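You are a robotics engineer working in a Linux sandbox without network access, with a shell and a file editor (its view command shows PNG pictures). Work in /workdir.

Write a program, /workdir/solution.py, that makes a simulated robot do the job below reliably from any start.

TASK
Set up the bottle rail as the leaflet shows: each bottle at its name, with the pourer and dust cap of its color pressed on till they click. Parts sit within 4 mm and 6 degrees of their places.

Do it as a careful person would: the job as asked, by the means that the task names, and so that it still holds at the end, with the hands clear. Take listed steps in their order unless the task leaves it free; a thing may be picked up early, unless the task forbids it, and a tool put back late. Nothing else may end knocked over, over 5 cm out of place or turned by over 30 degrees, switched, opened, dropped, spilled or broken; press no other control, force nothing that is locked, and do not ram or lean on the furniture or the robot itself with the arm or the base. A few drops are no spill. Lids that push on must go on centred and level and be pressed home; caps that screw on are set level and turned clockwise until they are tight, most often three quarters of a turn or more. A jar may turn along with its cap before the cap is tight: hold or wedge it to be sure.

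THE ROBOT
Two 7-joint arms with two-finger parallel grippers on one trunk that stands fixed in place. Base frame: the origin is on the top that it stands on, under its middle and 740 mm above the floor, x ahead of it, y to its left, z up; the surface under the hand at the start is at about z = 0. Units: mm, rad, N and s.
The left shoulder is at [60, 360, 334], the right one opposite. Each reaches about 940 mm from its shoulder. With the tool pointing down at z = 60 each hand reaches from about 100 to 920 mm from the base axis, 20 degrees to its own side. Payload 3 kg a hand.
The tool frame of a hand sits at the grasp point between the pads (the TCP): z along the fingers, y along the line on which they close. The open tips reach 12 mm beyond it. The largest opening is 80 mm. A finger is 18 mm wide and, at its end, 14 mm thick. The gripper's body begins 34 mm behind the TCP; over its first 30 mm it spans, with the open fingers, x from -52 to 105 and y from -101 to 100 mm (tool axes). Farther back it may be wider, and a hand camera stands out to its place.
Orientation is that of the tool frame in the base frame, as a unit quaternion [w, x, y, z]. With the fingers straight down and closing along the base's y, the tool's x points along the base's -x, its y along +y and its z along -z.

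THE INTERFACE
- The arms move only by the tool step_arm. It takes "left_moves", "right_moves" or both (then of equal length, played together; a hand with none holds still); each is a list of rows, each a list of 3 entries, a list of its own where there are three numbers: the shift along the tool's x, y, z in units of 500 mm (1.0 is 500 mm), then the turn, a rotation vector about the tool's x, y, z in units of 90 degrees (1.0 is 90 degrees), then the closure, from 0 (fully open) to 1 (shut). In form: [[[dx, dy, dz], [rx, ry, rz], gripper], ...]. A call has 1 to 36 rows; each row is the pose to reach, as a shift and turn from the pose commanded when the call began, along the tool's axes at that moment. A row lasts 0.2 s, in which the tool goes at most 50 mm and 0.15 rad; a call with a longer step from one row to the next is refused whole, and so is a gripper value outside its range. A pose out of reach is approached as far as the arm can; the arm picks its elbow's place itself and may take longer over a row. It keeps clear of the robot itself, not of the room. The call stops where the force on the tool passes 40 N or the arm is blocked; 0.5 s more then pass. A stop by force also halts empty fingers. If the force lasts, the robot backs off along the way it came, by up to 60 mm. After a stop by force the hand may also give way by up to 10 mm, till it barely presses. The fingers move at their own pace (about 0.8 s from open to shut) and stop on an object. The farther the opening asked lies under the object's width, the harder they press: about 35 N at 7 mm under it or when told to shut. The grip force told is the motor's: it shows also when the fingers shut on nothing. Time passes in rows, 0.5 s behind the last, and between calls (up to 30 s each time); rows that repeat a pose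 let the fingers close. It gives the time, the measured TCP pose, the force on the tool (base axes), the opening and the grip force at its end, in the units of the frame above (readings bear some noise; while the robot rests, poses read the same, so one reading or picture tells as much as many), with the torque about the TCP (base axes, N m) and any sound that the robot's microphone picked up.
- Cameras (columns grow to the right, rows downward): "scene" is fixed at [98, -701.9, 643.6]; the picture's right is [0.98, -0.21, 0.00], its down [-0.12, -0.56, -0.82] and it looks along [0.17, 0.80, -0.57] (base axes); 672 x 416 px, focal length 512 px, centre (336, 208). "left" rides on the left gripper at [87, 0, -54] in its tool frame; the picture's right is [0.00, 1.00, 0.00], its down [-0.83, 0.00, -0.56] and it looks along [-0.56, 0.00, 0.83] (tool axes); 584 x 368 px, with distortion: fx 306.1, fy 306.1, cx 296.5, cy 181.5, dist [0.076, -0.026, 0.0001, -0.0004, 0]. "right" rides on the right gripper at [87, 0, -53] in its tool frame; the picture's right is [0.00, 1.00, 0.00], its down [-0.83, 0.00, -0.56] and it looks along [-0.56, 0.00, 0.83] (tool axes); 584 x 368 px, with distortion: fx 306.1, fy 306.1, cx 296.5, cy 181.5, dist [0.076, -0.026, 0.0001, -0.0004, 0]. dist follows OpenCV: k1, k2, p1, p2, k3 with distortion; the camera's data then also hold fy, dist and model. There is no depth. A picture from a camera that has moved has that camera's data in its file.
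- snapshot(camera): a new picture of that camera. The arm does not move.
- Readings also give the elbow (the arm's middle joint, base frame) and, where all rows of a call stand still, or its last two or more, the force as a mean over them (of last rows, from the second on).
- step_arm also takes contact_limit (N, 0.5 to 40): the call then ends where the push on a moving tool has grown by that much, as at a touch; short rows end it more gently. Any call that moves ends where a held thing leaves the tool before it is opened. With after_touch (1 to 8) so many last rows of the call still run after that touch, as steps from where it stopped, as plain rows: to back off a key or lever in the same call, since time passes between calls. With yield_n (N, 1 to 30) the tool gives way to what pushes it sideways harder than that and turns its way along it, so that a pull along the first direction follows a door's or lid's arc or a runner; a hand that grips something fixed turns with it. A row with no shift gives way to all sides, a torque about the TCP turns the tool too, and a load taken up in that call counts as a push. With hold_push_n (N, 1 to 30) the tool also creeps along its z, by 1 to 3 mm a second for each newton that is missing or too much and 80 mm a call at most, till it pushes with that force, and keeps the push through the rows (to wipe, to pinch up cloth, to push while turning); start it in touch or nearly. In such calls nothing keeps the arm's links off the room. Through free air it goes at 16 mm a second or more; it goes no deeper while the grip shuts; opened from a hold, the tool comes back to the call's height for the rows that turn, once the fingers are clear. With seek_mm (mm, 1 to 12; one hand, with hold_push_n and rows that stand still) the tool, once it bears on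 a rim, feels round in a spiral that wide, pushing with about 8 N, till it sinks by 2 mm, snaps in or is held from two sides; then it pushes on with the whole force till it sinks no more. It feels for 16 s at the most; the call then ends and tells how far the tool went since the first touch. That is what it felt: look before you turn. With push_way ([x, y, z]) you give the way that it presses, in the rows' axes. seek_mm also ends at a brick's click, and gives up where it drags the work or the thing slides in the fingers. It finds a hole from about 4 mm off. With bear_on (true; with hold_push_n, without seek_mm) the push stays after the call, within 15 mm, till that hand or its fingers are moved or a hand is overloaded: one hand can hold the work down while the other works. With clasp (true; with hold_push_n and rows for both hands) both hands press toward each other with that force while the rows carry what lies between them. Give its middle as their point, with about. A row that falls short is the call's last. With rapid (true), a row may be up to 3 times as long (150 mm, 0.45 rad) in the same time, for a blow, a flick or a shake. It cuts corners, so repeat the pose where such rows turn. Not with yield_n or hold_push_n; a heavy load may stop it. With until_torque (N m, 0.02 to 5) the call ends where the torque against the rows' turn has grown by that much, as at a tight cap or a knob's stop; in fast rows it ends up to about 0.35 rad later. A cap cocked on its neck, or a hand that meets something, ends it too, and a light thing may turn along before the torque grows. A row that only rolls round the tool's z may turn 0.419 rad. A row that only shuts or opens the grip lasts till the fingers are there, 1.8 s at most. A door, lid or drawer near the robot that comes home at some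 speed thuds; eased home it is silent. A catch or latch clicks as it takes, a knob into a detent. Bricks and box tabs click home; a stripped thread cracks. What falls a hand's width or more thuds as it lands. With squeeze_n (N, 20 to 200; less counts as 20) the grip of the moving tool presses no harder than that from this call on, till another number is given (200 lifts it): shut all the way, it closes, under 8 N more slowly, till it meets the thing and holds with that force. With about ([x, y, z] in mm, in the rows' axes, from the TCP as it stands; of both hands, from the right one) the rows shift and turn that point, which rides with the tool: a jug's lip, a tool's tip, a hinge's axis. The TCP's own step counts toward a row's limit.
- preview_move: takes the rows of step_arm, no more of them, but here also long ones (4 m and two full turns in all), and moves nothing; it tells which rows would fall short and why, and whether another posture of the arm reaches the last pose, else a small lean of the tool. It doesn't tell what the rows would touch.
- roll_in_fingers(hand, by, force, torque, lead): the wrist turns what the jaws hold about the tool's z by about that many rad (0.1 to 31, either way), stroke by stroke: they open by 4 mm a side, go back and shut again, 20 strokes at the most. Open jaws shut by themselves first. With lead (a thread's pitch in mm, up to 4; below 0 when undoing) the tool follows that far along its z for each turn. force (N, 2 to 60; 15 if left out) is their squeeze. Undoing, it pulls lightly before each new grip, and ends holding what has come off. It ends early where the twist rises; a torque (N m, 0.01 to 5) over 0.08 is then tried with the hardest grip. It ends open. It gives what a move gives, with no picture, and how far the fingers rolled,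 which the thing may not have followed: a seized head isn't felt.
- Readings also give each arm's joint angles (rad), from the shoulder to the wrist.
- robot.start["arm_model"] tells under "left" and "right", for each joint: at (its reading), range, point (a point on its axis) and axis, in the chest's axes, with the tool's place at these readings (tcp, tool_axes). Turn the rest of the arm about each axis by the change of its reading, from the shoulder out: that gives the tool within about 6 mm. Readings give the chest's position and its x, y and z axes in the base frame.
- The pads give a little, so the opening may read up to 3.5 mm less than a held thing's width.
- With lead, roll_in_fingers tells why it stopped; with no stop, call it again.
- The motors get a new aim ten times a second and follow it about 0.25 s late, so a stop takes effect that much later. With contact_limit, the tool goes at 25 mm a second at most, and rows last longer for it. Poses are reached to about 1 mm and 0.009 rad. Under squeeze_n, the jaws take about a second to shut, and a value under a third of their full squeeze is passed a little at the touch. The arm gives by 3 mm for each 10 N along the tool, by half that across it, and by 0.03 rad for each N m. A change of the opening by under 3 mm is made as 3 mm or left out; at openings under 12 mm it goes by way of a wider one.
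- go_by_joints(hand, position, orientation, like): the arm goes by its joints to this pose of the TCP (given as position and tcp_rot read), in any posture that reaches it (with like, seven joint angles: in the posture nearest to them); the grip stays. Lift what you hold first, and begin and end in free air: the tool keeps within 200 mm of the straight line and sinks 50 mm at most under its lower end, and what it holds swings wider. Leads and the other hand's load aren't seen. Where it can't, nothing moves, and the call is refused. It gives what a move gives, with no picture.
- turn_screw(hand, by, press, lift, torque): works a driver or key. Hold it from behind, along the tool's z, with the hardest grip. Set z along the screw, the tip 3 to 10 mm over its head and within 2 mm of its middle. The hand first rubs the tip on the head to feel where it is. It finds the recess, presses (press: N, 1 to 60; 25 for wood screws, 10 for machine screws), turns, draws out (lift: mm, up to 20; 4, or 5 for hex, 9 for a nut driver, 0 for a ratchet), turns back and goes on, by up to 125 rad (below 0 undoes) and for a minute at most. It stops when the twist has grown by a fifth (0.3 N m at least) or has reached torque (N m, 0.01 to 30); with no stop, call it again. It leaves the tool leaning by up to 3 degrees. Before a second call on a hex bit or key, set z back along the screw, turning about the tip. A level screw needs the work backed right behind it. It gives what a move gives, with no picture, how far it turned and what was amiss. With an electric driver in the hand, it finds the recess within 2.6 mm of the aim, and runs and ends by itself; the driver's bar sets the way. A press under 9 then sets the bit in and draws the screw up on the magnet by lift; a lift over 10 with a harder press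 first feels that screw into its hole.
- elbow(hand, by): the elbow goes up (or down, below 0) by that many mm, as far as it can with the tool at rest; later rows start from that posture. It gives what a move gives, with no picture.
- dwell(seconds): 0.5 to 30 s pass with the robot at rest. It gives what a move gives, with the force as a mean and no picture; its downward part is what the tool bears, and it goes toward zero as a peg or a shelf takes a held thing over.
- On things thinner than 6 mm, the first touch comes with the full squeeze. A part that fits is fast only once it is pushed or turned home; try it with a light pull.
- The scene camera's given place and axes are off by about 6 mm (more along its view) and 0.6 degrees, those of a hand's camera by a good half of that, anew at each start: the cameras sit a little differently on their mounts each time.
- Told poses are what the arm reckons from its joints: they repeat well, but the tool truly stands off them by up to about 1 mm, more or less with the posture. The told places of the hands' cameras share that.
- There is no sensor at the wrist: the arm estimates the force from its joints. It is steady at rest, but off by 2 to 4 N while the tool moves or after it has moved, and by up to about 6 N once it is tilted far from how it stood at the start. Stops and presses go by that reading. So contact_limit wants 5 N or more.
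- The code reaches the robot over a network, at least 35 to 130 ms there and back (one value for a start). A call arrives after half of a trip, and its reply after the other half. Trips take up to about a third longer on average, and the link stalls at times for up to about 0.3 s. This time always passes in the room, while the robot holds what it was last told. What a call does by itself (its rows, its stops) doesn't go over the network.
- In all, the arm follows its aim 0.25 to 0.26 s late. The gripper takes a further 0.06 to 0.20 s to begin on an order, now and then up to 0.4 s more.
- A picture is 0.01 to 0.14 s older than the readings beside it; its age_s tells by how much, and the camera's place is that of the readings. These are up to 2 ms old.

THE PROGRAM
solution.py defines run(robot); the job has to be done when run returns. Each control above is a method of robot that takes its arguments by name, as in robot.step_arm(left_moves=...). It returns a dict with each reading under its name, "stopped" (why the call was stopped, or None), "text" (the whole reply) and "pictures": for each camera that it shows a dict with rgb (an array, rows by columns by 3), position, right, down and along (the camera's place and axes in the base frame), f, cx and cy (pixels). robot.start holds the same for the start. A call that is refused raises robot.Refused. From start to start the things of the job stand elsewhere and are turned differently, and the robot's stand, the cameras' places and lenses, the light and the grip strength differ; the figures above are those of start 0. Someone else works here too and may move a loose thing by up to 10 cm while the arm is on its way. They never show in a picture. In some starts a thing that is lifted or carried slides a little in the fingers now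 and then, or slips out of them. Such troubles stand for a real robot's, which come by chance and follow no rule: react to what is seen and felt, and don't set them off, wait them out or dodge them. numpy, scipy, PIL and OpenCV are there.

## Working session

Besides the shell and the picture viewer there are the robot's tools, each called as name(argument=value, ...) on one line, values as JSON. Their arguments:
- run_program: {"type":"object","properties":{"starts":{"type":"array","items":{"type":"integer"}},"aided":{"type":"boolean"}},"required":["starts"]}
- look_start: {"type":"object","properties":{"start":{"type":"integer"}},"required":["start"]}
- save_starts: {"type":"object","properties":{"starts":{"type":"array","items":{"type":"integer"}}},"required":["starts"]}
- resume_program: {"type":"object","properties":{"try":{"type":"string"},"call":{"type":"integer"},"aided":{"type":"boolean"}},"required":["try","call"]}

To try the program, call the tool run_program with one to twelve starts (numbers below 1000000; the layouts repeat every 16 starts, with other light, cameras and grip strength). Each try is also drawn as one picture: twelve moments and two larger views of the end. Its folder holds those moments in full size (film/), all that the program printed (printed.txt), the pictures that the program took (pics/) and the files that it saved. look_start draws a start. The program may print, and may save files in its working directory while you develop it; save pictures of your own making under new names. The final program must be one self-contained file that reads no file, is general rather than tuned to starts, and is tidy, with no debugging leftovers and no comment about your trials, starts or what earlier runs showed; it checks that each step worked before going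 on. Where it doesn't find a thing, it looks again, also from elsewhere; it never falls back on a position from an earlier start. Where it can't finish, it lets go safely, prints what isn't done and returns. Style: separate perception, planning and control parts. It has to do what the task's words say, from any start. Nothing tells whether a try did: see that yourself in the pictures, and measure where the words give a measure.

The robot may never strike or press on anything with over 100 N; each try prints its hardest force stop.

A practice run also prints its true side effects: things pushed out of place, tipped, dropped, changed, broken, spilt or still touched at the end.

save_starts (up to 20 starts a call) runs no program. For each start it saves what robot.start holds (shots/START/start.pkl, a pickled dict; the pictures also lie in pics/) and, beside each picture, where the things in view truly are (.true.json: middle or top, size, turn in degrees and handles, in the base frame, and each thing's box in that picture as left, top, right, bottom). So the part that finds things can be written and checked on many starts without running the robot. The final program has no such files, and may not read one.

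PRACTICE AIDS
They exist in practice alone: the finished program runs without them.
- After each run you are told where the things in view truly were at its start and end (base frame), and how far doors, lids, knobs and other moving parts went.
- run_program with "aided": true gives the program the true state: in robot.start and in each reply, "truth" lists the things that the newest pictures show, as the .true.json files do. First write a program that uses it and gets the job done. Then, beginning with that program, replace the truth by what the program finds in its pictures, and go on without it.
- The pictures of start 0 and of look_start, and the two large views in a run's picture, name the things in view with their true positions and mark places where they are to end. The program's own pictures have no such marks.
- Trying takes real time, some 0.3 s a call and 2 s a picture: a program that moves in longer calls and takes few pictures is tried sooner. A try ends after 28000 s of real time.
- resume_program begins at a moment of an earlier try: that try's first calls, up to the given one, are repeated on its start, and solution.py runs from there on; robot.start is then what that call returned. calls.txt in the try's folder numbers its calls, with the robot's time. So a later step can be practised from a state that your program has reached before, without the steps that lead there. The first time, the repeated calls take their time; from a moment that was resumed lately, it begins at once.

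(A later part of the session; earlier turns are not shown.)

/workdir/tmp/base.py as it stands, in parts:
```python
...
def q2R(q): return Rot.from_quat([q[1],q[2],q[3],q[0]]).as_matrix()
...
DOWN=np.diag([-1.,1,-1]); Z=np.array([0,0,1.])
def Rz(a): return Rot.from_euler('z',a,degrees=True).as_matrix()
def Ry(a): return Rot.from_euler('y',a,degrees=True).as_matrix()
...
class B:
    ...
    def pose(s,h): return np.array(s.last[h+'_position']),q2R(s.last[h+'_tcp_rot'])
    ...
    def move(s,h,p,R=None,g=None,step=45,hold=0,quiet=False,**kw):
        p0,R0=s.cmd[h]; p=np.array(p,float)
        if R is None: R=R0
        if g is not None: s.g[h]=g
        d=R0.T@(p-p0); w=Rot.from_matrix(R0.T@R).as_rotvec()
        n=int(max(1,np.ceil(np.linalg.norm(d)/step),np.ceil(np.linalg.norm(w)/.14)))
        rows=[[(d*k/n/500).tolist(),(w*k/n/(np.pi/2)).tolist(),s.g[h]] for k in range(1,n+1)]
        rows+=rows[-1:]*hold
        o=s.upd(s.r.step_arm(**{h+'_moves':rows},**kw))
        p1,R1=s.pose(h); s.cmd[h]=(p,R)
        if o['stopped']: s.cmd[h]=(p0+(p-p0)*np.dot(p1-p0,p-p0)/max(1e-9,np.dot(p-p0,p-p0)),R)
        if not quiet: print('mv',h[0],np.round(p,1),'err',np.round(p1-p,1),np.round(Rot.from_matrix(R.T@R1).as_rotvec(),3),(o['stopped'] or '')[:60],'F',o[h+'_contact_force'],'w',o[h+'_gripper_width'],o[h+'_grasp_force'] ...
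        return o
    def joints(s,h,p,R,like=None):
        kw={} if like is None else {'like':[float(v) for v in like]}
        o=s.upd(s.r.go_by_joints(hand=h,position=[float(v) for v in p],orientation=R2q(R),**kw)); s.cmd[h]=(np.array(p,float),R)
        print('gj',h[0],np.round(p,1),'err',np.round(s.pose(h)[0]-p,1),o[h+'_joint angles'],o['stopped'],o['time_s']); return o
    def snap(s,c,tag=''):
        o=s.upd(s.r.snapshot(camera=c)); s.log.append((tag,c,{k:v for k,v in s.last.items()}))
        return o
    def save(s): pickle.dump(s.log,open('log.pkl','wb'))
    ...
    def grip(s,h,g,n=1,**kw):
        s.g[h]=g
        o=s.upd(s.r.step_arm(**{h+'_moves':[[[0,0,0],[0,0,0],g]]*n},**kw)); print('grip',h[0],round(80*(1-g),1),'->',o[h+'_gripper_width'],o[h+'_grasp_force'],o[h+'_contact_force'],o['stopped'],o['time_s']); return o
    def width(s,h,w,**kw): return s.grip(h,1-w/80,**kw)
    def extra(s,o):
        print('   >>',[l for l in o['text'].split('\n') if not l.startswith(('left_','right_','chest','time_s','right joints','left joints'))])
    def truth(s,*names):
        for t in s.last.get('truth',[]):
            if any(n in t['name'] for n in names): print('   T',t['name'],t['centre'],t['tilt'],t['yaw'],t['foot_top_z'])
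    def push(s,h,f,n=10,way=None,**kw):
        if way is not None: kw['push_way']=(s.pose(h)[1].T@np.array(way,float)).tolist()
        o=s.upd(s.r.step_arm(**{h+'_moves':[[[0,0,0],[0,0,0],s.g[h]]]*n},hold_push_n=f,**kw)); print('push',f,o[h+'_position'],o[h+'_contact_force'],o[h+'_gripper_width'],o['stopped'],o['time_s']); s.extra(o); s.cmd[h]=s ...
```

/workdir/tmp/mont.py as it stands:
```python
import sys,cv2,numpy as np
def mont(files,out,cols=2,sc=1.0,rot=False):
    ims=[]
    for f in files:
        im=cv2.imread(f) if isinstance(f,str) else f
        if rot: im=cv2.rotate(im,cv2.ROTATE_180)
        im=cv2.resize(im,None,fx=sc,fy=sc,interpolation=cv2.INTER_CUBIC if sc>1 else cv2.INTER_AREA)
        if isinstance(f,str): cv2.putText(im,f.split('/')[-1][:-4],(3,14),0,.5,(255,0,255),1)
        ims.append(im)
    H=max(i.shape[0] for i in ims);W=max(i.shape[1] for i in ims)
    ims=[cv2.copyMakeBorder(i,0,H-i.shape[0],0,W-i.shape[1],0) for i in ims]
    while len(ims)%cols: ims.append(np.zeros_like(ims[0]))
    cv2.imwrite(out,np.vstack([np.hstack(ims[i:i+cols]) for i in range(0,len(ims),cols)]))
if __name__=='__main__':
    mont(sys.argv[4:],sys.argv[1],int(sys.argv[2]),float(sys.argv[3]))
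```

```bash
cd /workdir; head -72 runs/005_start16/printed.txt | cut -c1-230 | grep -v "T bottle rail"
```

```text
mv l [307. 266. 143.] err [ 0.  -0.1 41.8] [-0.002  0.001 -0.004]  F [-0.4, -0.1, 0.1] w 79.9 0.0 t 3.6
grip l 0 -> 0.0 29.6 [-0.3, -0.2, -0.2] None 5.2
   T small dark rum bottle [307.0, 266.0, 78.0] 0 65.0 [0.0, 155.0]
mv l [379.5  57.8 175. ] err [-0.1 -0.4 41.9] [-0.004 -0.001 -0.004]  F [-0.4, 0.1, 1.5] w 0.0 29.2 t 10.7
   T small dark rum bottle [307.0, 266.0, 78.0] 0 65.0 [0.0, 155.0]
mv l [378.   57.8 175. ] err [ 0.4 -0.6 42.1] [-0.004 -0.001 -0.004]  F [-0.4, 0.2, 1.5] w 0.0 29.7 t 14.2
   T small dark rum bottle [307.0, 266.0, 78.0] 0 65.0 [0.0, 155.0]
mv l [377.   57.8 175. ] err [ 0.1  0.1 42. ] [-0.004  0.001 -0.002]  F [-0.5, 0.1, 2.8] w 0.0 29.5 t 17.7
   T small dark rum bottle [307.0, 266.0, 78.0] 0 65.0 [0.0, 155.0]
mv l [374.5  62.3 175. ] err [ 0.1 -0.4 42.1] [-0.004 -0.001 -0.004]  F [-0.4, -1.7, 2.3] w 0.0 29.6 t 21.2
push 10 [374.6, 62.1, 137.4] [-1.1, 0.0, 1.6] 0.0 None 33.9
   >> []
   T small dark rum bottle [307.0, 266.0, 78.0] 0 65.0 [0.0, 155.0]
mv l [374.6  62.1 140. ] err [ 0.2  0.  -0.6] [0. 0. 0.]  F [-1.3, 0.5, 0.6] w 0.0 29.8 t 34.8
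   T small dark rum bottle [307.0, 266.0, 78.0] 0 65.0 [0.0, 155.0]
grip l 80 -> 79.9 0.0 [-1.2, 0.7, 0.8] None 36.6
mv l [374.5  57.8 260. ] err [ 0.5  0.3 -0.2] [ 0.001 -0.003 -0.   ]  F [-1.4, 0.6, 1.2] w 79.9 0.1 t 37.8
   T small dark rum bottle [307.0, 266.0, 78.0] 0 65.0 [0.0, 155.0]
[ 420.91094027 -273.26035556   16.77686907] [ 421.55372788 -275.0264       18.96090936]
gj r [ 421.6 -275.   219. ] err [ 0.  -0.2 -0.3] [-0.487, -0.358, 0.604, 2.693, 0.672, 0.967, 0.852] None 41.9
mv r [ 421.6 -275.    89. ] err [-0.3 -0.2  0.4] [-0.003  0.004  0.002]  F [-1.4, -1.1, 1.6] w 43.9 0.1 t 43.2
mv r [ 421.6 -275.    19. ] err [-0.4  0.2 -0.6] [-0.003  0.001  0.002]  F [-0.8, -0.3, 1.4] w 43.9 0.1 t 46.8
grip r 0 -> 29.0 37.6 [-0.7, -0.5, 1.4] None 48.1
   T red pourer [422.0, -279.0, 19.0] 70 126.0 [-9.0, 46.0]
mv r [ 421.6 -275.   279. ] err [-0.5 -0.3 -0.5] [-0.001  0.     0.002]  F [-0.4, 0.5, -1.9] w 29.0 37.6 t 50.1
gj r [ 380 -100  280] err [0.5 0.3 0.2] [1.667, -1.236, -1.431, 2.786, -0.695, 0.569, -0.831] None 54.5
   T red pourer [381.0, -98.0, 284.0] 6 -75.0 [248.0, 320.0]
[0.5 1.7 3.8]
mv r [306.5 264.3 226.2] err [ 0.2 -0.1  1.4] [0.001 0.001 0.002]  F [-1.5, -1.0, -1.8] w 29.0 37.9 t 59.7
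mv r [306.5 264.3 201.2] err [ 0.2  0.3 -0.3] [0.001 0.001 0.002]  F [-1.4, -0.6, 0.8] w 29.0 39.1 t 61.3
   T red pourer [308.0, 266.0, 206.0] 6 -75.0 [170.0, 242.0]
mv r [306.5 270.3 168.2] err [ 0.6  0.4 17.1] [0.001 0.001 0.002] stopped in row 1 (right hand): the force on the tool changed F [-1.5, -0.8, 1.8] w 29.0 38.1 t 63.9
   T small dark rum bottle [307.0, 266.0, 78.0] 0 65.0 [0.0, 155.0]
   T red pourer [308.0, 273.0, 190.0] 6 -75.0 [154.0, 226.0]
push 22 [307.3, 271.0, 183.9] [-2.6, -1.8, 21.5] 28.7 None 66.6
   >> []
   T small dark rum bottle [308.0, 267.0, 78.0] 0 65.0 [0.0, 155.0]
   T red pourer [308.0, 273.0, 189.0] 3 -75.0 [154.0, 225.0]
grip r 50.0 -> 49.8 0.1 [-1.2, -1.1, 0.1] None 68.8
   HEARD thud
mv r [307.2 270.8 244.1] err [ -1.    0.1 -12.2] [-0.004  0.017  0.004]  F [-1.0, -0.3, -0.2] w 49.8 0.1 t 69.8
   T small dark rum bottle [307.0, 266.0, 78.0] 0 65.0 [0.0, 155.0]
   T red pourer [284.0, 153.0, 16.0] 86 -37.0 [-7.0, 40.0]
gj r [ 279. -166.  280.] err [ 0.6 -0.3  0.3] [0.836, -0.585, 0.251, 2.8, -0.518, 1.267, -0.908] None 75.1
mv r [ 275.6 -161.1   77. ] err [-0.2 -0.  -0.1] [-0.001  0.003 -0.002]  F [-0.7, -1.0, -0.4] w 31.7 0.0 t 76.7
mv r [ 275.6 -161.1   17. ] err [-0.4 -0.   0.2] [ 0.001  0.001 -0.002]  F [0.3, -1.0, 1.2] w 31.7 0.1 t 79.9
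grip r 12.0 -> 12.2 2.1 [0.0, -0.2, 0.7] None 81.2
   T green dust cap [280.0, -167.0, 8.0] 93 45.0 [-4.0, 20.0]
mv r [ 279. -166.  270.] err [-0.5 -0.2 -0.1] [ 0.    -0.001 -0.002]  F [0.1, -1.2, -1.9] w 12.2 1.7 t 83.3
gj r [ 380 -100  280] err [ 0.3  0.4 -0.6] [1.37, -0.634, -0.939, 2.787, 0.77, 0.576, -1.894] None 86.1
   T green dust cap [379.0, -91.0, 273.0] 1 -64.0 [258.0, 289.0]
[-1.3  8.6 -6.4]
mv r [285.3 144.4 256.4] err [-0.2  0.4  0.1] [-0.003  0.006 -0.   ]  F [-0.7, 0.1, -1.4] w 12.2 2.1 t 88.2
mv r [285.3 144.4 240.4] err [-0.1  0.  -0.6] [-0.001  0.002  0.   ]  F [-1.0, -0.5, -0.3] w 12.2 2.1 t 89.1
   T green dust cap [284.0, 154.0, 233.0] 1 -64.0 [218.0, 249.0]
mv r [285.3 149.4 200.4] err [-0.6 -1.  33.6] [-0.002  0.005 -0.001]  F [0.0, -0.8, 0.3] w 12.2 2.0 t 91.3
   T small dark rum bottle [307.0, 266.0, 78.0] 0 65.0 [0.0, 155.0]
   T green dust cap [284.0, 158.0, 228.0] 1 -64.0 [212.0, 243.0]
mv r [285.3 148.4 200.4] err [-0.5 -0.4 33.9] [-0.002  0.001 -0.001]  F [-1.0, -0.9, 0.8] w 12.2 1.8 t 95.4
   T small dark rum bottle [307.0, 266.0, 78.0] 0 65.0 [0.0, 155.0]
   T green dust cap [284.0, 157.0, 228.0] 1 -64.0 [212.0, 244.0]
mv r [285.3 147.4 200.4] err [-0.7 -0.2 34. ] [-0.001  0.002  0.   ]  F [-0.8, -0.1, 1.3] w 12.2 2.4 t 99.5
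   T small dark rum bottle [307.0, 266.0, 78.0] 0 65.0 [0.0, 155.0]
   T green dust cap [284.0, 156.0, 228.0] 1 -64.0 [212.0, 244.0]
mv r [285.3 146.4 200.4] err [-0.1 -0.5 34.2] [-0.002  0.001 -0.001]  F [-1.8, -1.1, -0.1] w 12.2 2.2 t 103.5
   T small dark rum bottle [307.0, 266.0, 78.0] 0 65.0 [0.0, 155.0]
```

```bash
cd /workdir; cat tmp/base.py > solution.py; cat >> solution.py <<'E'
def run(robot):
    b=B(robot); print(robot.start['text'])
    P=np.array([307,266,0.]); R=Rz(-40)@DOWN
    p0,R0=b.cmd['left']; d=R0.T@(P+220*Z-p0); w=Rot.from_matrix(R0.T@R).as_rotvec()
    o=robot.preview_move(left_moves=[[(d/500).tolist(),(w/(np.pi/2)).tolist(),0]]); print(o)
    o=b.move('left',P+220*Z,R); print(o['text'])
    b.cmd['left']=b.pose('left')
    for p,R in (([307,266,220],R),([307,266,300],R),([200,330,300],DOWN),([200,330,220],DOWN),([158,256,300],Rz(-46)@DOWN),([158,256,220],Rz(-46)@DOWN),([158,256,143],Rz(-46)@DOWN),([158,256,300],Rz(-46)@DOWN),([450,330,300],DOWN)):
        o=b.move('left',p,R); b.extra(o); print(o['left_joint angles'],o['left_elbow'])
E
```

```text
(no output)
```

run_program(starts=[16], aided=true)

```text
start 16: the program ran to its end; ended at 16 s after 11 calls; force stops 0; side effects: none; picture: runs/006_start16/film.png
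truly, at the start (base frame, mm): bottle rail middle [338.0, 52.0, 25.0], turned 9.0 degrees; small light rum bottle middle [262.0, 373.0, 78.0], turned -64.0 degrees; small gold rum bottle middle [437.0, 215.0, 78.0], turned 160.0 degrees; small dark rum bottle middle [307.0, 266.0, 78.0], turned 65.0 degrees; small lime juice bottle middle [394.0, 327.0, 78.0], turned 7.0 degrees; blue pourer middle [355.0, -269.0, 42.0], turned -92.0 degrees; blue dust cap middle [173.0, -189.0, 8.0], turned 90.0 degrees; yellow pourer middle [389.0, -124.0, 19.0], turned 55.0 degrees; yellow dust cap middle [184.0, -77.0, 8.0], turned -135.0 degrees; red pourer middle [423.0, -279.0, 19.0], turned 128.0 degrees; red dust cap middle [278.0, -72.0, 8.0], turned 14.0 degrees; green pourer middle [356.0, -219.0, 42.0], turned -92.0 degrees; green dust cap middle [279.0, -166.0, 8.0], turned 125.0 degrees; leaflet middle [650.0, 43.0, 133.0], turned -85.0 degrees; drying block middle [356.0, -244.0, 14.0], turned -92.0 degrees
truly, at the end (base frame, mm): bottle rail middle [338.0, 52.0, 25.0], turned 9.0 degrees; small light rum bottle middle [262.0, 373.0, 78.0], turned -64.0 degrees; small gold rum bottle middle [437.0, 215.0, 78.0], turned 160.0 degrees; small dark rum bottle middle [307.0, 266.0, 78.0], turned 65.0 degrees; small lime juice bottle middle [394.0, 327.0, 78.0], turned 7.0 degrees; blue pourer middle [355.0, -269.0, 42.0], turned -92.0 degrees; blue dust cap middle [173.0, -189.0, 8.0], turned 90.0 degrees; yellow pourer middle [389.0, -124.0, 19.0], turned 55.0 degrees; yellow dust cap middle [184.0, -77.0, 8.0], turned -135.0 degrees; red pourer middle [423.0, -279.0, 19.0], turned 128.0 degrees; red dust cap middle [278.0, -72.0, 8.0], turned 14.0 degrees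; green pourer middle [356.0, -219.0, 42.0], turned -92.0 degrees; green dust cap middle [279.0, -166.0, 8.0], turned 125.0 degrees; drying block middle [356.0, -244.0, 14.0], turned -92.0 degrees; leaflet middle [650.0, 43.0, 133.0], turned -85.0 degrees
, 0.009, 0.956, 0.077]
right_elbow: [100.0, -354.1, 658.1]
left joints allow a turn about the tool's z of: [4.189, -1.92]
chest position: [-0.0, 0.1, 333.9]
chest axes: [[1.0, -0.0001, 0.0], [0.0001, 1.0, -0.0001], [0.0, 0.0001, 1.0]]
mv l [307. 266. 220.] err [0.1 0.4 0.2] [0.005 0.002 0.004]  F [-0.1, 0.4, 0.3] w 79.9 0.0 t 3.5
   >> []
[0.998, -1.009, -0.799, 3.025, -0.747, 1.093, 0.199] [-18.1, 590.8, 551.1]
mv l [307. 266. 300.] err [-0.4  0.1 -0.4] [0.004 0.001 0.007]  F [-0.5, 0.2, 0.5] w 79.9 0.1 t 4.5
   >> []
[1.037, -1.14, -0.634, 2.894, -0.581, 1.342, 0.182] [-29.9, 608.0, 526.0]
mv l [200. 330. 300.] err [ 40.3 -23.4   0. ] [-0.004  0.006  0.267]  F [-0.2, -1.0, 1.2] w 79.9 0.0 t 6.0
   >> ["left hand out of reach, approached as far as the arm can: row 4 (row 4: the arm would meet the robot's body; short by 22.0 mm and 0.122 rad)"]
[0.913, -1.517, -0.538, 3.033, -0.536, 1.618, 0.59] [-96.9, 633.0, 422.1]
mv l [200. 330. 220.] err [ 40.4 -23.4  79.9] [-0.004  0.004  0.267]  F [-0.4, -1.0, 1.4] w 79.9 0.1 t 6.8
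   >> ["left hand out of reach, approached as far as the arm can: row 1 (row 1: the arm would meet the robot's body; short by 40.0 mm and 0.0 rad)"]
[0.913, -1.517, -0.538, 3.033, -0.536, 1.616, 0.59] [-97.1, 631.9, 422.0]
mv l [158. 256. 300.] err [ 22.4 -10.1  80.8] [0.001 0.002 0.268]  F [-0.8, 0.2, 1.2] w 79.9 0.1 t 8.6
   >> []
[1.382, -1.496, -0.333, 2.852, -0.339, 1.772, 0.215] [28.8, 669.1, 435.1]
mv l [158. 256. 220.] err [ 23.6 -10.2  83.8] [0.002 0.01  0.27 ]  F [-0.8, 0.6, 1.1] w 79.9 0.1 t 11.4
   >> ['left hand out of reach, approached as far as the arm can: row 2 (row 2: joint 2, 4 at its end (1 is at the shoulder); short by 4.0 mm and 0.0 rad)']
[-0.042, -1.723, 0.595, 3.032, 0.599, 1.82, -1.054] [-259.9, 299.9, 353.9]
mv l [158. 256. 143.] err [ 24.  -11.3 159.5] [0.003 0.007 0.268]  F [-1.1, 0.6, 1.9] w 79.9 0.0 t 12.2
   >> ['left hand out of reach, approached as far as the arm can: row 1 (row 1: joint 2, 4 at its end (1 is at the shoulder); short by 37.0 mm and 0.0 rad)']
[-0.051, -1.726, 0.604, 3.033, 0.613, 1.824, -1.058] [-260.0, 296.9, 352.1]
mv l [158. 256. 300.] err [ 25.8 -11.5 159.2] [0.004 0.009 0.268]  F [-1.1, -0.2, 1.2] w 79.9 0.0 t 13.7
   >> []
[-0.091, -1.398, 0.326, 2.599, 0.337, 1.922, -0.986] [-234.2, 306.9, 465.1]
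mv l [450. 330. 300.] err [ 34.8 -91.2 156.2] [-0.002  0.014  0.265]  F [0.3, -0.6, -0.3] w 79.9 0.1 t 15.7
   >> []
[-0.73, -0.571, 0.791, 2.115, 0.391, 1.471, -0.337] [8.2, 234.8, 631.1]
```

```bash
cd /workdir; grep -v "^left_\|^right_\|^chest\|^time" runs/006_start16/printed.txt | head -5 | cut -c1-900; grep -h "left_position\|left_joint" runs/006_start16/printed.txt | head -4 | cut -c1-200; python3 - <<'E'
import pickle,numpy as np
np.set_printoptions(precision=3,suppress=True,linewidth=150)
for i in (0,1,5):
  s=pickle.load(open(f'shots/{i}/start.pkl','rb'))
  for h in ('left','right'):
    m=s['arm_model'][h]
    # unwind to zero readings
    from scipy.spatial.transform import Rotation as Rot
    pts=np.array(m['point']);ax=np.array(m['axis']);tcp=np.array(m['tcp']);T=np.array(m['tool_axes']).T
    for j in range(7):
        R=Rot.from_rotvec(-m['at'][j]*ax[j]/np.linalg.norm(ax[j])).as_matrix();o=pts[j].copy()
        pts[j+1:]=(pts[j+1:]-o)@R.T+o; ax[j+1:]=ax[j+1:]@R.T; tcp=R@(tcp-o)+o; T=R@T
    if i==0: print(h,'\n',np.c_[pts,ax],'\n',tcp,'\n',T)
    else: print(h,tcp, m['range'][6])
E
```

```text
{'stopped': None, 'text': 'every row is in reach', 'every row is in reach': '', 'truth': [{'name': 'bottle rail', 'centre': [338.0, 52.0, 25.0], 'size': [304.0, 84.0, 50.0], 'yaw': 9.0, 'tilt': 0, 'foot_top_z': [0.0, 50.0]}, {'name': 'small light rum bottle', 'centre': [262.0, 373.0, 78.0], 'size': [52.0, 52.0, 155.0], 'yaw': -64.0, 'tilt': 0, 'foot_top_z': [0.0, 155.0]}, {'name': 'small gold rum bottle', 'centre': [437.0, 215.0, 78.0], 'size': [52.0, 52.0, 155.0], 'yaw': 160.0, 'tilt': 0, 'foot_top_z': [0.0, 155.0]}, {'name': 'small dark rum bottle', 'centre': [307.0, 266.0, 78.0], 'size': [52.0, 52.0, 155.0], 'yaw': 65.0, 'tilt': 0, 'foot_top_z': [0.0, 155.0]}, {'name':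 'small lime juice bottle', 'centre': [394.0, 327.0, 78.0], 'size': [52.0, 52.0, 155.0], 'yaw': 7.0, 'tilt': 0, 'foot_top_z': [0.0, 155.0]}, {'name': 'blue pourer', 'centre': [355.0, -269.0, 42.0], 'size': [30.0, 30.0, 6
mv l [307. 266. 220.] err [ 0.2 -0.4  0.1] [-0.002 -0.006 -0.004]  F [-0.1, 0.3, 1.0] w 79.9 0.0 t 2.7
left joints allow a turn about the tool's z of: [4.189, -1.92]
mv l [307. 266. 220.] err [0.1 0.4 0.2] [0.005 0.002 0.004]  F [-0.1, 0.4, 0.3] w 79.9 0.0 t 3.5
   >> []
left_position: [542.2, 169.1, 265.6]
left_joint angles: [0.29, -0.007, 0.087, 2.258, 0.0, 0.89, 0.377]
left_position: [307.2, 265.6, 220.1]
left_joint angles: [0.995, -1.009, -0.794, 3.03, -0.752, 1.084, 0.213]
left 
 [[ 60.    360.      0.      0.      0.     -1.   ]
 [ 60.    360.      0.      0.      1.      0.   ]
 [ 59.986 359.989 316.037  -0.      0.     -1.   ]
 [142.582 359.986 316.013  -0.      1.      0.   ]
 [ 60.182 359.988 700.028  -0.      0.     -1.   ]
 [ 60.182 359.988 700.028   0.      1.      0.   ]
 [-27.752 359.922 806.96   -0.      0.     -1.   ]] 
 [-27.766 359.991 906.96 ] 
 [[ 1.  0.  0.]
 [-0.  1. -0.]
 [-0.  0.  1.]]
right 
 [[  60.    -360.       0.       0.       0.       1.   ]
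 [  60.    -360.       0.       0.       1.       0.   ]
 [  60.046 -360.024  316.026    0.       0.       1.   ]
 [ 142.539 -359.955  316.013    0.       1.      -0.   ]
 [  60.098 -359.994  699.978    0.       0.       1.   ]
 [  60.098 -359.994  699.978    0.       1.      -0.   ]
 [ -27.968 -360.019  807.019   -0.       0.       1.   ]] 
 [ -27.879 -359.948  907.02 ] 
 [[ 1.  0. -0.]
 [-0.  1.  0.]
 [ 0. -0.  1.]]
left [-28.083 360.02  907.025] [-3.64774, 2.07694]
right [ -27.93  -359.936  907.007] [-3.64774, 2.07694]
left [-27.931 359.958 907.005] [-3.64774, 2.07694]
right [ -27.938 -359.962  907.083] [-3.64774, 2.07694]
```

```bash
cd /workdir; python3 - <<'E'
s=open('tmp/base.py').read()
s=s.replace("        if not quiet: print('mv'","        if 'out of reach' in o['text']: print('   SHORT'); s.extra(o); s.cmd[h]=(p1,R1)\n        if not quiet: print('mv'")
open('tmp/base.py','w').write(s)
E
cat tmp/base.py > solution.py; cat >> solution.py <<'E'
def run(robot):
    b=B(robot)
    def get(n): return [t for t in b.last['truth'] if n in t['name']][0]
    W=np.array([338+111*np.cos(np.radians(9)),52+111*np.sin(np.radians(9)),0])
    P=np.array([394,327,0.]); X=np.array([1.,0,0]); Y=np.array([0,1.,0])
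    R=DOWN
    b.move('left',P+220*Z,R,quiet=True); b.move('left',P+143*Z,R,step=20); b.grip('left',1)
    b.move('left',P+310*Z,quiet=True); b.move('left',W+310*Z,quiet=True); b.move('left',W+205*Z,quiet=True); b.snap('left'); b.truth('lime')
    for o in (5,3.5,2.5):
        b.move('left',W+o*X+202*Z,quiet=True); b.move('left',W+o*X+175*Z,contact_limit=8); b.snap('left'); b.truth('lime'); b.move('left',W+o*X+202*Z,quiet=True)
    for o in (3.5,2.5,4.5):
        b.move('left',W+o*Y+202*Z,quiet=True); b.move('left',W+o*Y+175*Z,contact_limit=8); b.snap('left'); b.truth('lime')
        if o<4: b.move('left',W+o*Y+202*Z,quiet=True)
    b.push('left',10,n=10,seek_mm=6); b.snap('left'); b.truth('lime','rail')
    p=b.pose('left')[0]; b.move('left',[p[0],p[1],140],contact_limit=8); b.snap('left'); b.truth('lime','rail')
    b.grip('left',0); b.move('left',W+260*Z); b.snap('left'); b.truth('lime','rail'); N=np.array(get('lime')['centre'])*[1,1,0]
    b.move('left',[450,330,330],DOWN,quiet=True)
    az=-70; d=np.array([np.cos(np.radians(az))*np.cos(np.radians(20)),np.sin(np.radians(az))*np.cos(np.radians(20)),np.sin(np.radians(20))]); a=20
    C=np.array([423,-279,19.])-6.5*d; R=Rz(az)@Ry(a)@DOWN; G=C+[0,0,1.5]+2*d
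    b.joints('right',G+200*Z,R); b.move('right',G+70*Z,g=.45); b.snap('right'); print(b.move('right',G,contact_limit=8)['right_joint angles']); b.snap('right'); b.grip('right',1); b.snap('right'); b.truth('red pourer')
    b.move('right',G+260*Z); R2=Rz(99)@Ry(a-70)@DOWN
    b.joints('right',[380,-100,280],R2); b.snap('right'); b.truth('red pourer')
    off=np.array(get('red pourer')['centre'])-b.pose('right')[0]; print(off); T=N-off
    b.move('right',T+230*Z); b.move('right',T+205*Z); b.snap('right'); b.truth('red pourer')
    for o in (7,5.5,4,3,2):
        b.move('right',T+o*X+205*Z,quiet=True); r=b.move('right',T+o*X+172*Z,contact_limit=7); b.snap('right'); b.truth('red pourer','lime')
        if b.pose('right')[0][2]+off[2]<183: break
        b.move('right',T+o*X+205*Z,quiet=True)
    b.move('right',b.cmd['right'][0]-12*Z,contact_limit=20,step=1); b.snap('right'); b.truth('red pourer','lime')
    b.width('right',50); b.move('right',b.cmd['right'][0]+60*Z); b.snap('right'); b.truth('red pourer','lime'); N=np.array(get('red pourer')['centre'])*[1,1,0]
    b.move('right',[380,-100,300],quiet=True)
    P=np.array([279,-166,0.]); d=np.array([np.cos(np.radians(125)),np.sin(np.radians(125)),0]); a=40
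    R=Rz(125)@Ry(a)@DOWN; G=P+17*Z+d*6
    b.joints('right',P+280*Z,R); b.move('right',G+60*Z,R,g=.6); b.snap('right'); b.move('right',G,R,contact_limit=8); b.snap('right'); b.width('right',11); b.snap('right'); b.truth('green dust')
    b.move('right',P+270*Z,R); R2=Rz(99)@Ry(a-94)@DOWN
    b.joints('right',[380,-100,280],R2); b.snap('right'); b.truth('green dust')
    off=np.array(get('green dust')['centre'])-b.pose('right')[0]; print(off); T=N-off
    b.move('right',T+250*Z); b.move('right',T+234*Z); b.snap('right'); b.truth('green dust')
    for o in (5,4,3,2,1):
        b.move('right',T+o*Y+234*Z,quiet=True); r=b.move('right',T+o*Y+194*Z,contact_limit=7); b.snap('right'); b.truth('green dust','red pourer')
        if b.pose('right')[0][2]+off[2]<208: break
        b.move('right',T+o*Y+234*Z,quiet=True)
    b.move('right',b.cmd['right'][0]-12*Z,contact_limit=20,step=1); b.snap('right'); b.truth('green dust','red pourer')
    b.width('right',35); b.move('right',b.cmd['right'][0]+60*Z); b.snap('right'); b.truth('green dust','red pourer')
    b.save()
E
```

```text
(no output)
```

run_program(starts=[32], aided=true)

```text
start 32: the program ran to its end; ended at 104 s after 81 calls; force stops 0; side effects: none; picture: runs/007_start32/film.png
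truly, at the start (base frame, mm): bottle rail middle [338.0, 52.0, 25.0], turned 9.0 degrees; small light rum bottle middle [262.0, 373.0, 78.0], turned -64.0 degrees; small gold rum bottle middle [437.0, 215.0, 78.0], turned 160.0 degrees; small dark rum bottle middle [307.0, 266.0, 78.0], turned 65.0 degrees; small lime juice bottle middle [394.0, 327.0, 78.0], turned 7.0 degrees; blue pourer middle [355.0, -269.0, 42.0], turned -92.0 degrees; blue dust cap middle [173.0, -189.0, 8.0], turned 90.0 degrees; yellow pourer middle [389.0, -124.0, 19.0], turned 55.0 degrees; yellow dust cap middle [184.0, -77.0, 8.0], turned -135.0 degrees; red pourer middle [423.0, -279.0, 19.0], turned 128.0 degrees; red dust cap middle [278.0, -72.0, 8.0], turned 14.0 degrees; green pourer middle [356.0, -219.0, 42.0], turned -92.0 degrees; green dust cap middle [279.0, -166.0, 8.0], turned 125.0 degrees; leaflet middle [650.0, 43.0, 133.0], turned -85.0 degrees; drying block middle [356.0, -244.0, 14.0], turned -92.0 degrees
truly, at the end (base frame, mm): bottle rail middle [338.0, 52.0, 25.0], turned 9.0 degrees; small light rum bottle middle [262.0, 373.0, 78.0], turned -64.0 degrees; small gold rum bottle middle [437.0, 215.0, 78.0], turned 160.0 degrees; small dark rum bottle middle [307.0, 266.0, 78.0], turned 65.0 degrees; small lime juice bottle middle [448.0, 71.0, 86.0], turned 9.0 degrees; blue pourer middle [355.0, -269.0, 42.0], turned -92.0 degrees; blue dust cap middle [173.0, -189.0, 8.0], turned 90.0 degrees; yellow pourer middle [389.0, -124.0, 19.0], turned 55.0 degrees; yellow dust cap middle [184.0, -77.0, 8.0], turned -135.0 degrees; red pourer middle [448.0, 71.0, 177.0], turned -75.0 degrees; red dust cap middle [278.0, -72.0, 8.0], turned 14.0 degrees; green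 pourer middle [356.0, -219.0, 42.0], turned -92.0 degrees; green dust cap middle [229.0, -121.0, 8.0], turned -134.0 degrees; leaflet middle [650.0, 43.0, 133.0], turned -85.0 degrees
  T small lime juice bottle [449.0, 71.0, 86.0] 1 9.0 [8.0, 164.0]
   T red pourer [453.0, 71.0, 183.0] 6 -76.0 [147.0, 218.0]
mv r [453.1  69.2 166.2] err [-0.2  0.  11.9] [-0.003 -0.002  0.001] stopped in row 10 (right hand): the force on the tool change F [-4.2, 0.2, 0.3] w 29.2 27.1 t 74.5
   T small lime juice bottle [449.0, 71.0, 86.0] 1 9.0 [8.0, 164.0]
   T red pourer [453.0, 71.0, 182.0] 6 -76.0 [147.0, 218.0]
grip r 50.0 -> 50.2 0.0 [-3.1, -1.5, -0.2] None 75.6
mv r [453.1  69.2 238.1] err [ 0.1  0.3 -0.1] [-0.001 -0.     0.001]  F [-4.1, -1.5, -3.2] w 50.2 0.1 t 76.7
   T small lime juice bottle [448.0, 71.0, 86.0] 0 9.0 [8.0, 163.0]
   T red pourer [448.0, 71.0, 177.0] 0 -75.0 [142.0, 211.0]
gj r [ 279. -166.  280.] err [ 0.1  0.6 -0.3] [1.504, -0.597, -0.384, 2.763, -0.768, 1.477, -0.663] None 80.8
mv r [ 275.6 -161.1   77. ] err [-0.4 -0.4 -0.4] [ 0.003  0.005 -0.   ]  F [-0.5, -2.3, -3.1] w 32.1 0.1 t 82.3
mv r [ 275.6 -161.1   17. ] err [-0.4 -0.  -0.2] [ 0.004  0.002 -0.001]  F [-1.0, -1.2, 0.8] w 32.1 0.1 t 85.4
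grip r 11.0 -> 11.1 0.1 [-1.4, -1.1, 0.8] None 86.7
   T green dust cap [229.0, -121.0, 8.0] 93 -134.0 [-5.0, 21.0]
mv r [ 279. -166.  270.] err [-0.1 -0.7 -0.4] [ 0.003 -0.005 -0.002]  F [-0.9, 0.6, -1.6] w 11.1 0.1 t 88.5
gj r [ 380 -100  280] err [-0.1 -0.3  0.2] [0.981, -0.436, -0.557, 2.749, 1.066, 0.789, -2.089] None 91.8
   T green dust cap [229.0, -121.0, 8.0] 93 -134.0 [-5.0, 21.0]
[-150.9  -20.7 -272.2]
mv r [598.9  91.7 522.2] err [-0.2  0.  -1. ] [-0.005  0.005  0.002]  F [-3.2, -1.2, -2.7] w 11.1 0.1 t 94.3
mv r [598.9  91.7 506.2] err [-0.3 -0.1 -0.1] [-0.001 -0.001 -0.001]  F [-3.6, -1.3, -1.3] w 11.1 0.0 t 95.1
   T green dust cap [229.0, -121.0, 8.0] 93 -134.0 [-5.0, 21.0]
mv r [598.9  96.7 466.2] err [-0.3 -0.9  0.1] [-0.002 -0.003  0.001]  F [-2.7, -0.8, -0.7] w 11.1 0.0 t 98.1
   T red pourer [448.0, 71.0, 177.0] 0 -75.0 [142.0, 211.0]
   T green dust cap [229.0, -121.0, 8.0] 93 -134.0 [-5.0, 21.0]
mv r [598.9  96.7 454.2] err [ 0.  -0.2  0. ] [-0.002 -0.     0.002]  F [-2.9, -0.7, -0.5] w 11.1 0.0 t 101.2
   T red pourer [448.0, 71.0, 177.0] 0 -75.0 [142.0, 211.0]
   T green dust cap [229.0, -121.0, 8.0] 93 -134.0 [-5.0, 21.0]
grip r 35.0 -> 35.1 0.1 [-2.7, -0.8, -0.3] None 102.5
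mv r [598.9  96.7 514.2] err [-0.3  0.   0. ] [-0.002  0.003  0.001]  F [-3.1, -0.5, -2.2] w 35.1 0.1 t 103.5
   T red pourer [448.0, 71.0, 177.0] 0 -75.0 [142.0, 211.0]
   T green dust cap [229.0, -121.0, 8.0] 93 -134.0 [-5.0, 21.0]
```

```bash
cd /workdir; head -62 runs/007_start32/printed.txt | cut -c1-260 | sed 's/the force on the tool changed//; s/small //; s/\.0\b//g'
```

```text
mv l [394. 327. 143.] err [ 0.7  0.5 -0.1] [ 0.     0.002 -0.004]  F [-0.4, 1, 0.6] w 80 0 t 3
grip l 0 -> 26.9 27.1 [-0.4, 0.5, 0.4] None 4.3
   T lime juice bottle [447, 68, 140] 0 7 [62, 217]
mv l [452.6  69.4 175. ] err [-0.6  0.4 -0.2] [0.002 0.    0.002]  F [-2.2, 0.4, -3.2] w 26.9 27.3 t 11.4
   T lime juice bottle [450, 69, 110] 1 7 [32, 188]
mv l [451.1  69.4 175. ] err [ 0.2 -0.2 -0.6] [ 0.    -0.004  0.002]  F [-1.6, 1.2, -3.2] w 26.9 26.9 t 14.7
   T lime juice bottle [450, 68, 109] 1 7 [31, 187]
mv l [450.1  69.4 175. ] err [-0.1  0.5  0.3] [ 0.    -0.004  0.002]  F [-2, 1.2, -2.3] w 26.9 27 t 18
   T lime juice bottle [449, 69, 110] 1 7 [32, 188]
mv l [447.6  72.9 175. ] err [-0.  -0.4  0.5] [ 0.008 -0.008  0.002]  F [-0.5, -0.7, -1.8] w 26.9 27 t 21.4
   T lime juice bottle [447, 71, 110] 1 6 [32, 188]
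mv l [447.6  71.9 175. ] err [0.1 0.1 2.8] [ 0.002 -0.006  0.002]  F [-1.4, -0.5, -2.8] w 26.7 27 t 24.8
   T lime juice bottle [447, 70, 112] 0 6 [34, 190]
mv l [447.6  73.9 175. ] err [ 0.3 -0.5  0. ] [ 0.006 -0.006  0.002]  F [0, -0.5, -2.7] w 26.7 26.9 t 28.1
   T lime juice bottle [447, 72, 109] 1 6 [32, 187]
push 10 [448, 73.9, 150.5] [-3.4, -2.1, 6] 26.9 None 46.7
   >> ['the left tool went since the first touch: [-0.4, 1, -0.8]']
   T bottle rail [338, 52, 25] 0 9 [0, 50]
   T lime juice bottle [448, 72, 86] 1 9 [8, 164]
mv l [448.   73.9 140. ] err [-0.3  0.3 10.5] [ 0.01  -0.006  0.   ] stopped in row 1 (left hand):   F [-0.7, -2.2, -1] w 26.9 26.6 t 47.8
   T bottle rail [338, 52, 25] 0 9 [0, 50]
   T lime juice bottle [447, 72, 86] 1 9 [8, 164]
grip l 80 -> 79.8 0 [-1.4, 0.1, -0.5] None 49.1
mv l [447.6  69.4 260. ] err [-1.2  1.8  0.4] [-0.004 -0.002  0.   ]  F [-0.5, 0.3, -0.5] w 79.8 0 t 50.3
   T bottle rail [338, 52, 25] 0 9 [0, 50]
   T lime juice bottle [447, 71, 86] 0 9 [8, 163]
gj r [ 421.6 -275.   219. ] err [-0.4 -0.4 -0.7] [-0.489, -0.356, 0.607, 2.691, 0.665, 0.97, 0.855] None 54
mv r [ 421.6 -275.    89. ] err [-0.3  0.5  0.4] [ 0.006 -0.    -0.001]  F [-2.1, -1.1, -1.5] w 44.1 0.1 t 55.2
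mv r [ 421.6 -275.    19. ] err [-0.3  0.2 -0.7] [ 0.003 -0.001  0.   ]  F [-2.3, 0.2, -1.1] w 44.1 0 t 58.6
[-0.426, 0.401, 0.564, 2.679, 0.553, 0.241, 0.785]
grip r 0 -> 29.2 27.4 [-2.1, 0.2, -1.3] None 60.2
   T red pourer [422, -279, 19] 70 123 [-9, 46]
mv r [ 421.6 -275.   279. ] err [-0.6  0.  -0.4] [ 0.005 -0.002  0.001]  F [-3, -0.8, -3.5] w 29.2 27 t 62.1
gj r [ 380 -100  280] err [0.1 0.2 0.2] [1.667, -1.23, -1.428, 2.786, -0.682, 0.571, -0.841] None 66.4
   T red pourer [381, -98, 284] 6 -76 [249, 320]
[0.9 1.8 3.8]
mv r [446.1  69.2 226.2] err [0.2 0.6 0.1] [-0.001  0.001 -0.002]  F [-4.6, -1.4, -1.9] w 29.2 26.8 t 68.2
mv r [446.1  69.2 201.2] err [-0.1  0.5 -0.2] [-0.002 -0.    -0.001]  F [-5.1, -2.1, -2.4] w 29.2 27.1 t 69
   T red pourer [447, 71, 205] 6 -76 [170, 241]
mv r [453.1  69.2 168.2] err [-0.2  0.5 10. ] [-0.004  0.001 -0.001] stopped in row 1 (right hand):  F [-3.9, -2.9, 1.3] w 29.2 27.3 t 71.8
   T lime juice bottle [449, 71, 86] 1 9 [8, 164]
   T red pourer [453, 71, 183] 6 -76 [147, 218]
mv r [453.1  69.2 166.2] err [-0.2  0.  11.9] [-0.003 -0.002  0.001] stopped in row 10 (right hand): the force on the tool change F [-4.2, 0.2, 0.3] w 29.2 27.1 t 74.5
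   T lime juice bottle [449, 71, 86] 1 9 [8, 164]
   T red pourer [453, 71, 182] 6 -76 [147, 218]
grip r 50 -> 50.2 0 [-3.1, -1.5, -0.2] None 75.6
mv r [453.1  69.2 238.1] err [ 0.1  0.3 -0.1] [-0.001 -0.     0.001]  F [-4.1, -1.5, -3.2] w 50.2 0.1 t 76.7
   T lime juice bottle [448, 71, 86] 0 9 [8, 163]
   T red pourer [448, 71, 177] 0 -75 [142, 211]
gj r [ 279. -166.  280.] err [ 0.1  0.6 -0.3] [1.504, -0.597, -0.384, 2.763, -0.768, 1.477, -0.663] None 80.8
mv r [ 275.6 -161.1   77. ] err [-0.4 -0.4 -0.4] [ 0.003  0.005 -0.   ]  F [-0.5, -2.3, -3.1] w 32.1 0.1 t 82.3
mv r [ 275.6 -161.1   17. ] err [-0.4 -0.  -0.2] [ 0.004  0.002 -0.001]  F [-1, -1.2, 0.8] w 32.1 0.1 t 85.4
grip r 11 -> 11.1 0.1 [-1.4, -1.1, 0.8] None 86.7
   T green dust cap [229, -121, 8] 93 -134 [-5, 21]
mv r [ 279. -166.  270.] err [-0.1 -0.7 -0.4] [ 0.003 -0.005 -0.002]  F [-0.9, 0.6, -1.6] w 11.1 0.1 t 88.5
gj r [ 380 -100  280] err [-0.1 -0.3  0.2] [0.981, -0.436, -0.557, 2.749, 1.066, 0.789, -2.089] None 91.8
   T green dust cap [229, -121, 8] 93 -134 [-5, 21]
[-150.9  -20.7 -272.2]
mv r [598.9  91.7 522.2] err [-0.2  0.  -1. ] [-0.005  0.005  0.002]  F [-3.2, -1.2, -2.7] w 11.1 0.1 t 94.3
mv r [598.9  91.7 506.2] err [-0.3 -0.1 -0.1] [-0.001 -0.001 -0.001]  F [-3.6, -1.3, -1.3] w 11.1 0 t 95.1
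   T green dust cap [229, -121, 8] 93 -134 [-5, 21]
mv r [598.9  96.7 466.2] err [-0.3 -0.9  0.1] [-0.002 -0.003  0.001]  F [-2.7, -0.8, -0.7] w 11.1 0 t 98.1
```

```bash
cd /workdir; grep -c HEARD runs/007_start32/printed.txt; python3 - <<'E'
import pickle
L=pickle.load(open('runs/007_start32/log.pkl','rb'))
for tag,c,o in L:
    t=[t['centre'] for t in o['truth'] if t['name']=='green dust cap']
    print(o['time_s'],c,o['right_position'],t)
E
ls runs/007_start32/pics | grep png | tr '\n' ' '
```

```text
0
8.8 left [483.3, -323.6, 350.9] [[279.0, -166.0, 8.0]]
11.4 left [483.3, -323.6, 350.9] [[279.0, -166.0, 8.0]]
14.7 left [483.3, -323.6, 350.9] [[279.0, -166.0, 8.0]]
18.0 left [483.3, -323.6, 350.9] [[279.0, -166.0, 8.0]]
21.4 left [483.3, -323.6, 350.9] [[279.0, -166.0, 8.0]]
24.8 left [483.3, -323.6, 350.9] [[279.0, -166.0, 8.0]]
28.1 left [483.3, -323.6, 350.9] [[279.0, -166.0, 8.0]]
46.7 left [483.3, -323.6, 351.0] [[279.0, -166.0, 8.0]]
47.8 left [483.3, -323.6, 350.9] [[279.0, -166.0, 8.0]]
50.3 left [483.3, -323.5, 350.9] [[279.0, -166.0, 8.0]]
55.2 right [421.3, -274.5, 89.4] [[279.0, -166.0, 8.0]]
58.6 right [421.3, -274.8, 18.3] [[279.0, -166.0, 8.0]]
60.2 right [421.2, -274.8, 18.3] [[279.0, -166.0, 8.0]]
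66.4 right [380.1, -99.8, 280.2] [[279.0, -166.0, 8.0]]
69.0 right [446.0, 69.7, 201.0] [[279.0, -166.0, 8.0]]
71.8 right [452.9, 69.7, 178.2] [[279.0, -166.0, 8.0]]
74.5 right [452.9, 69.2, 178.1] [[279.0, -166.0, 8.0]]
76.7 right [453.2, 69.5, 238.0] [[279.0, -166.0, 8.0]]
82.3 right [275.2, -161.5, 76.6] [[251.0, -145.0, 8.0]]
85.4 right [275.2, -161.1, 16.8] [[229.0, -121.0, 8.0]]
86.7 right [275.2, -161.2, 16.8] [[229.0, -121.0, 8.0]]
91.8 right [379.9, -100.3, 280.2] [[229.0, -121.0, 8.0]]
95.1 right [598.6, 91.6, 506.1] [[229.0, -121.0, 8.0]]
98.1 right [598.6, 95.8, 466.3] [[229.0, -121.0, 8.0]]
101.2 right [598.9, 96.5, 454.2] [[229.0, -121.0, 8.0]]
103.5 right [598.6, 96.7, 514.2] [[229.0, -121.0, 8.0]]
000_left.png 000_right.png 000_scene.png 008_left.png 012_left.png 016_left.png 021_left.png 025_left.png 030_left.png 034_left.png 037_left.png 039_left.png 042_left.png 047_right.png 050_right.png 052_right.png 056_right.png 059_right.png 063_right.png 065_right.png 068_right.png 073_right.png 076_right.png 078_right.png 082_right.png 085_right.png 089_right.png 091_right.png 095_right.png 
```

save_starts(starts=[16,17,18,19,20,21,22,23,24,25,26,27,28,29,30,31,32,33,34,35])

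```text
shots/16: start.pkl, pics/000_scene.true.json, pics/000_right.true.json, pics/000_left.true.json
shots/17: start.pkl, pics/000_scene.true.json, pics/000_right.true.json, pics/000_left.true.json
shots/18: start.pkl, pics/000_scene.true.json, pics/000_right.true.json, pics/000_left.true.json
shots/19: start.pkl, pics/000_scene.true.json, pics/000_right.true.json, pics/000_left.true.json
shots/20: start.pkl, pics/000_scene.true.json, pics/000_right.true.json, pics/000_left.true.json
shots/21: start.pkl, pics/000_scene.true.json, pics/000_right.true.json, pics/000_left.true.json
shots/22: start.pkl, pics/000_scene.true.json, pics/000_right.true.json, pics/000_left.true.json
shots/23: start.pkl, pics/000_scene.true.json, pics/000_right.true.json, pics/000_left.true.json
shots/24: start.pkl, pics/000_scene.true.json, pics/000_right.true.json, pics/000_left.true.json
shots/25: start.pkl, pics/000_scene.true.json, pics/000_right.true.json, pics/000_left.true.json
shots/26: start.pkl, pics/000_scene.true.json, pics/000_right.true.json, pics/000_left.true.json
shots/27: start.pkl, pics/000_scene.true.json, pics/000_right.true.json, pics/000_left.true.json
shots/28: start.pkl, pics/000_scene.true.json, pics/000_right.true.json, pics/000_left.true.json
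shots/29: start.pkl, pics/000_scene.true.json, pics/000_right.true.json, pics/000_left.true.json
shots/30: start.pkl, pics/000_scene.true.json, pics/000_right.true.json, pics/000_left.true.json
shots/31: start.pkl, pics/000_scene.true.json, pics/000_right.true.json, pics/000_left.true.json
shots/32: start.pkl, pics/000_scene.true.json, pics/000_right.true.json, pics/000_left.true.json
shots/33: start.pkl, pics/000_scene.true.json, pics/000_right.true.json, pics/000_left.true.json
shots/34: start.pkl, pics/000_scene.true.json, pics/000_right.true.json, pics/000_left.true.json
shots/35: start.pkl, pics/000_scene.true.json, pics/000_right.true.json, pics/000_left.true.json
```

```bash
cd /workdir; cat > tmp/e.py <<'E'
import pickle,numpy as np,cv2
from base import q2R
from mont import mont
np.set_printoptions(precision=2,suppress=True,linewidth=150)
ims=[]
for i in range(36):
    s=pickle.load(open(f'shots/{i}/start.pkl','rb'))
    for h in ('left','right'):
        p=s['pictures'][h]; R=q2R(s[h+'_tcp_rot'])
        if i%5==0 and h=='left': print(i,h,R.T@(p['position']-s[h+'_position']),R.T@p['along'],R.T@p['right'],p['f'],p['fy'],p['cx'],p['cy'],p['dist'],p['rgb'].shape,s[h+'_gripper_width'],s[h+'_position'])
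        ims.append(p['rgb'][245:,:,::-1].copy())
mont(ims[::3],'tmp/m.png',3,1)
E
python3 tmp/e.py
```

```text
0 left [ 85.8   -1.13 -53.2 ] [-0.56 -0.    0.83] [-0.  1.  0.] 306.1 306.1 296.5 181.5 [ 0.08 -0.03  0.   -0.    0.  ] (368, 584, 3) 80.1 [497.4, 144.3, 316.7]
5 left [ 87.3   0.4 -53.5] [-0.56 -0.    0.83] [0. 1. 0.] 306.1 306.1 296.5 181.5 [ 0.08 -0.03  0.   -0.    0.  ] (368, 584, 3) 80.0 [579.3, 109.8, 319.6]
10 left [ 85.4  -0.4 -53.4] [-0.56 -0.    0.83] [0. 1. 0.] 306.1 306.1 296.5 181.5 [ 0.08 -0.03  0.   -0.    0.  ] (368, 584, 3) 80.0 [594.0, 202.0, 307.1]
15 left [ 85.4   0.5 -53.3] [-0.56 -0.    0.83] [-0.  1.  0.] 306.1 306.1 296.5 181.5 [ 0.08 -0.03  0.   -0.    0.  ] (368, 584, 3) 80.2 [499.5, 255.7, 261.6]
20 left [ 87.3  -1.1 -53.4] [-0.56  0.    0.83] [-0.  1. -0.] 306.1 306.1 296.5 181.5 [ 0.08 -0.03  0.   -0.    0.  ] (368, 584, 3) 80.0 [628.0, 104.0, 304.7]
25 left [ 85.7   0.7 -53.3] [-0.56  0.    0.83] [ 0.  1. -0.] 306.1 306.1 296.5 181.5 [ 0.08 -0.03  0.   -0.    0.  ] (368, 584, 3) 80.0 [504.5, 242.7, 252.6]
30 left [ 85.7   0.4 -53.2] [-0.56  0.    0.83] [ 0.  1. -0.] 306.1 306.1 296.5 181.5 [ 0.08 -0.03  0.   -0.    0.  ] (368, 584, 3) 80.0 [532.1, 410.1, 301.6]
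35 left [ 86.4  -1.4 -53.4] [-0.56  0.    0.83] [0. 1. 0.] 306.1 306.1 296.5 181.5 [ 0.08 -0.03  0.   -0.    0.  ] (368, 584, 3) 80.1 [552.3, 408.4, 321.5]
```

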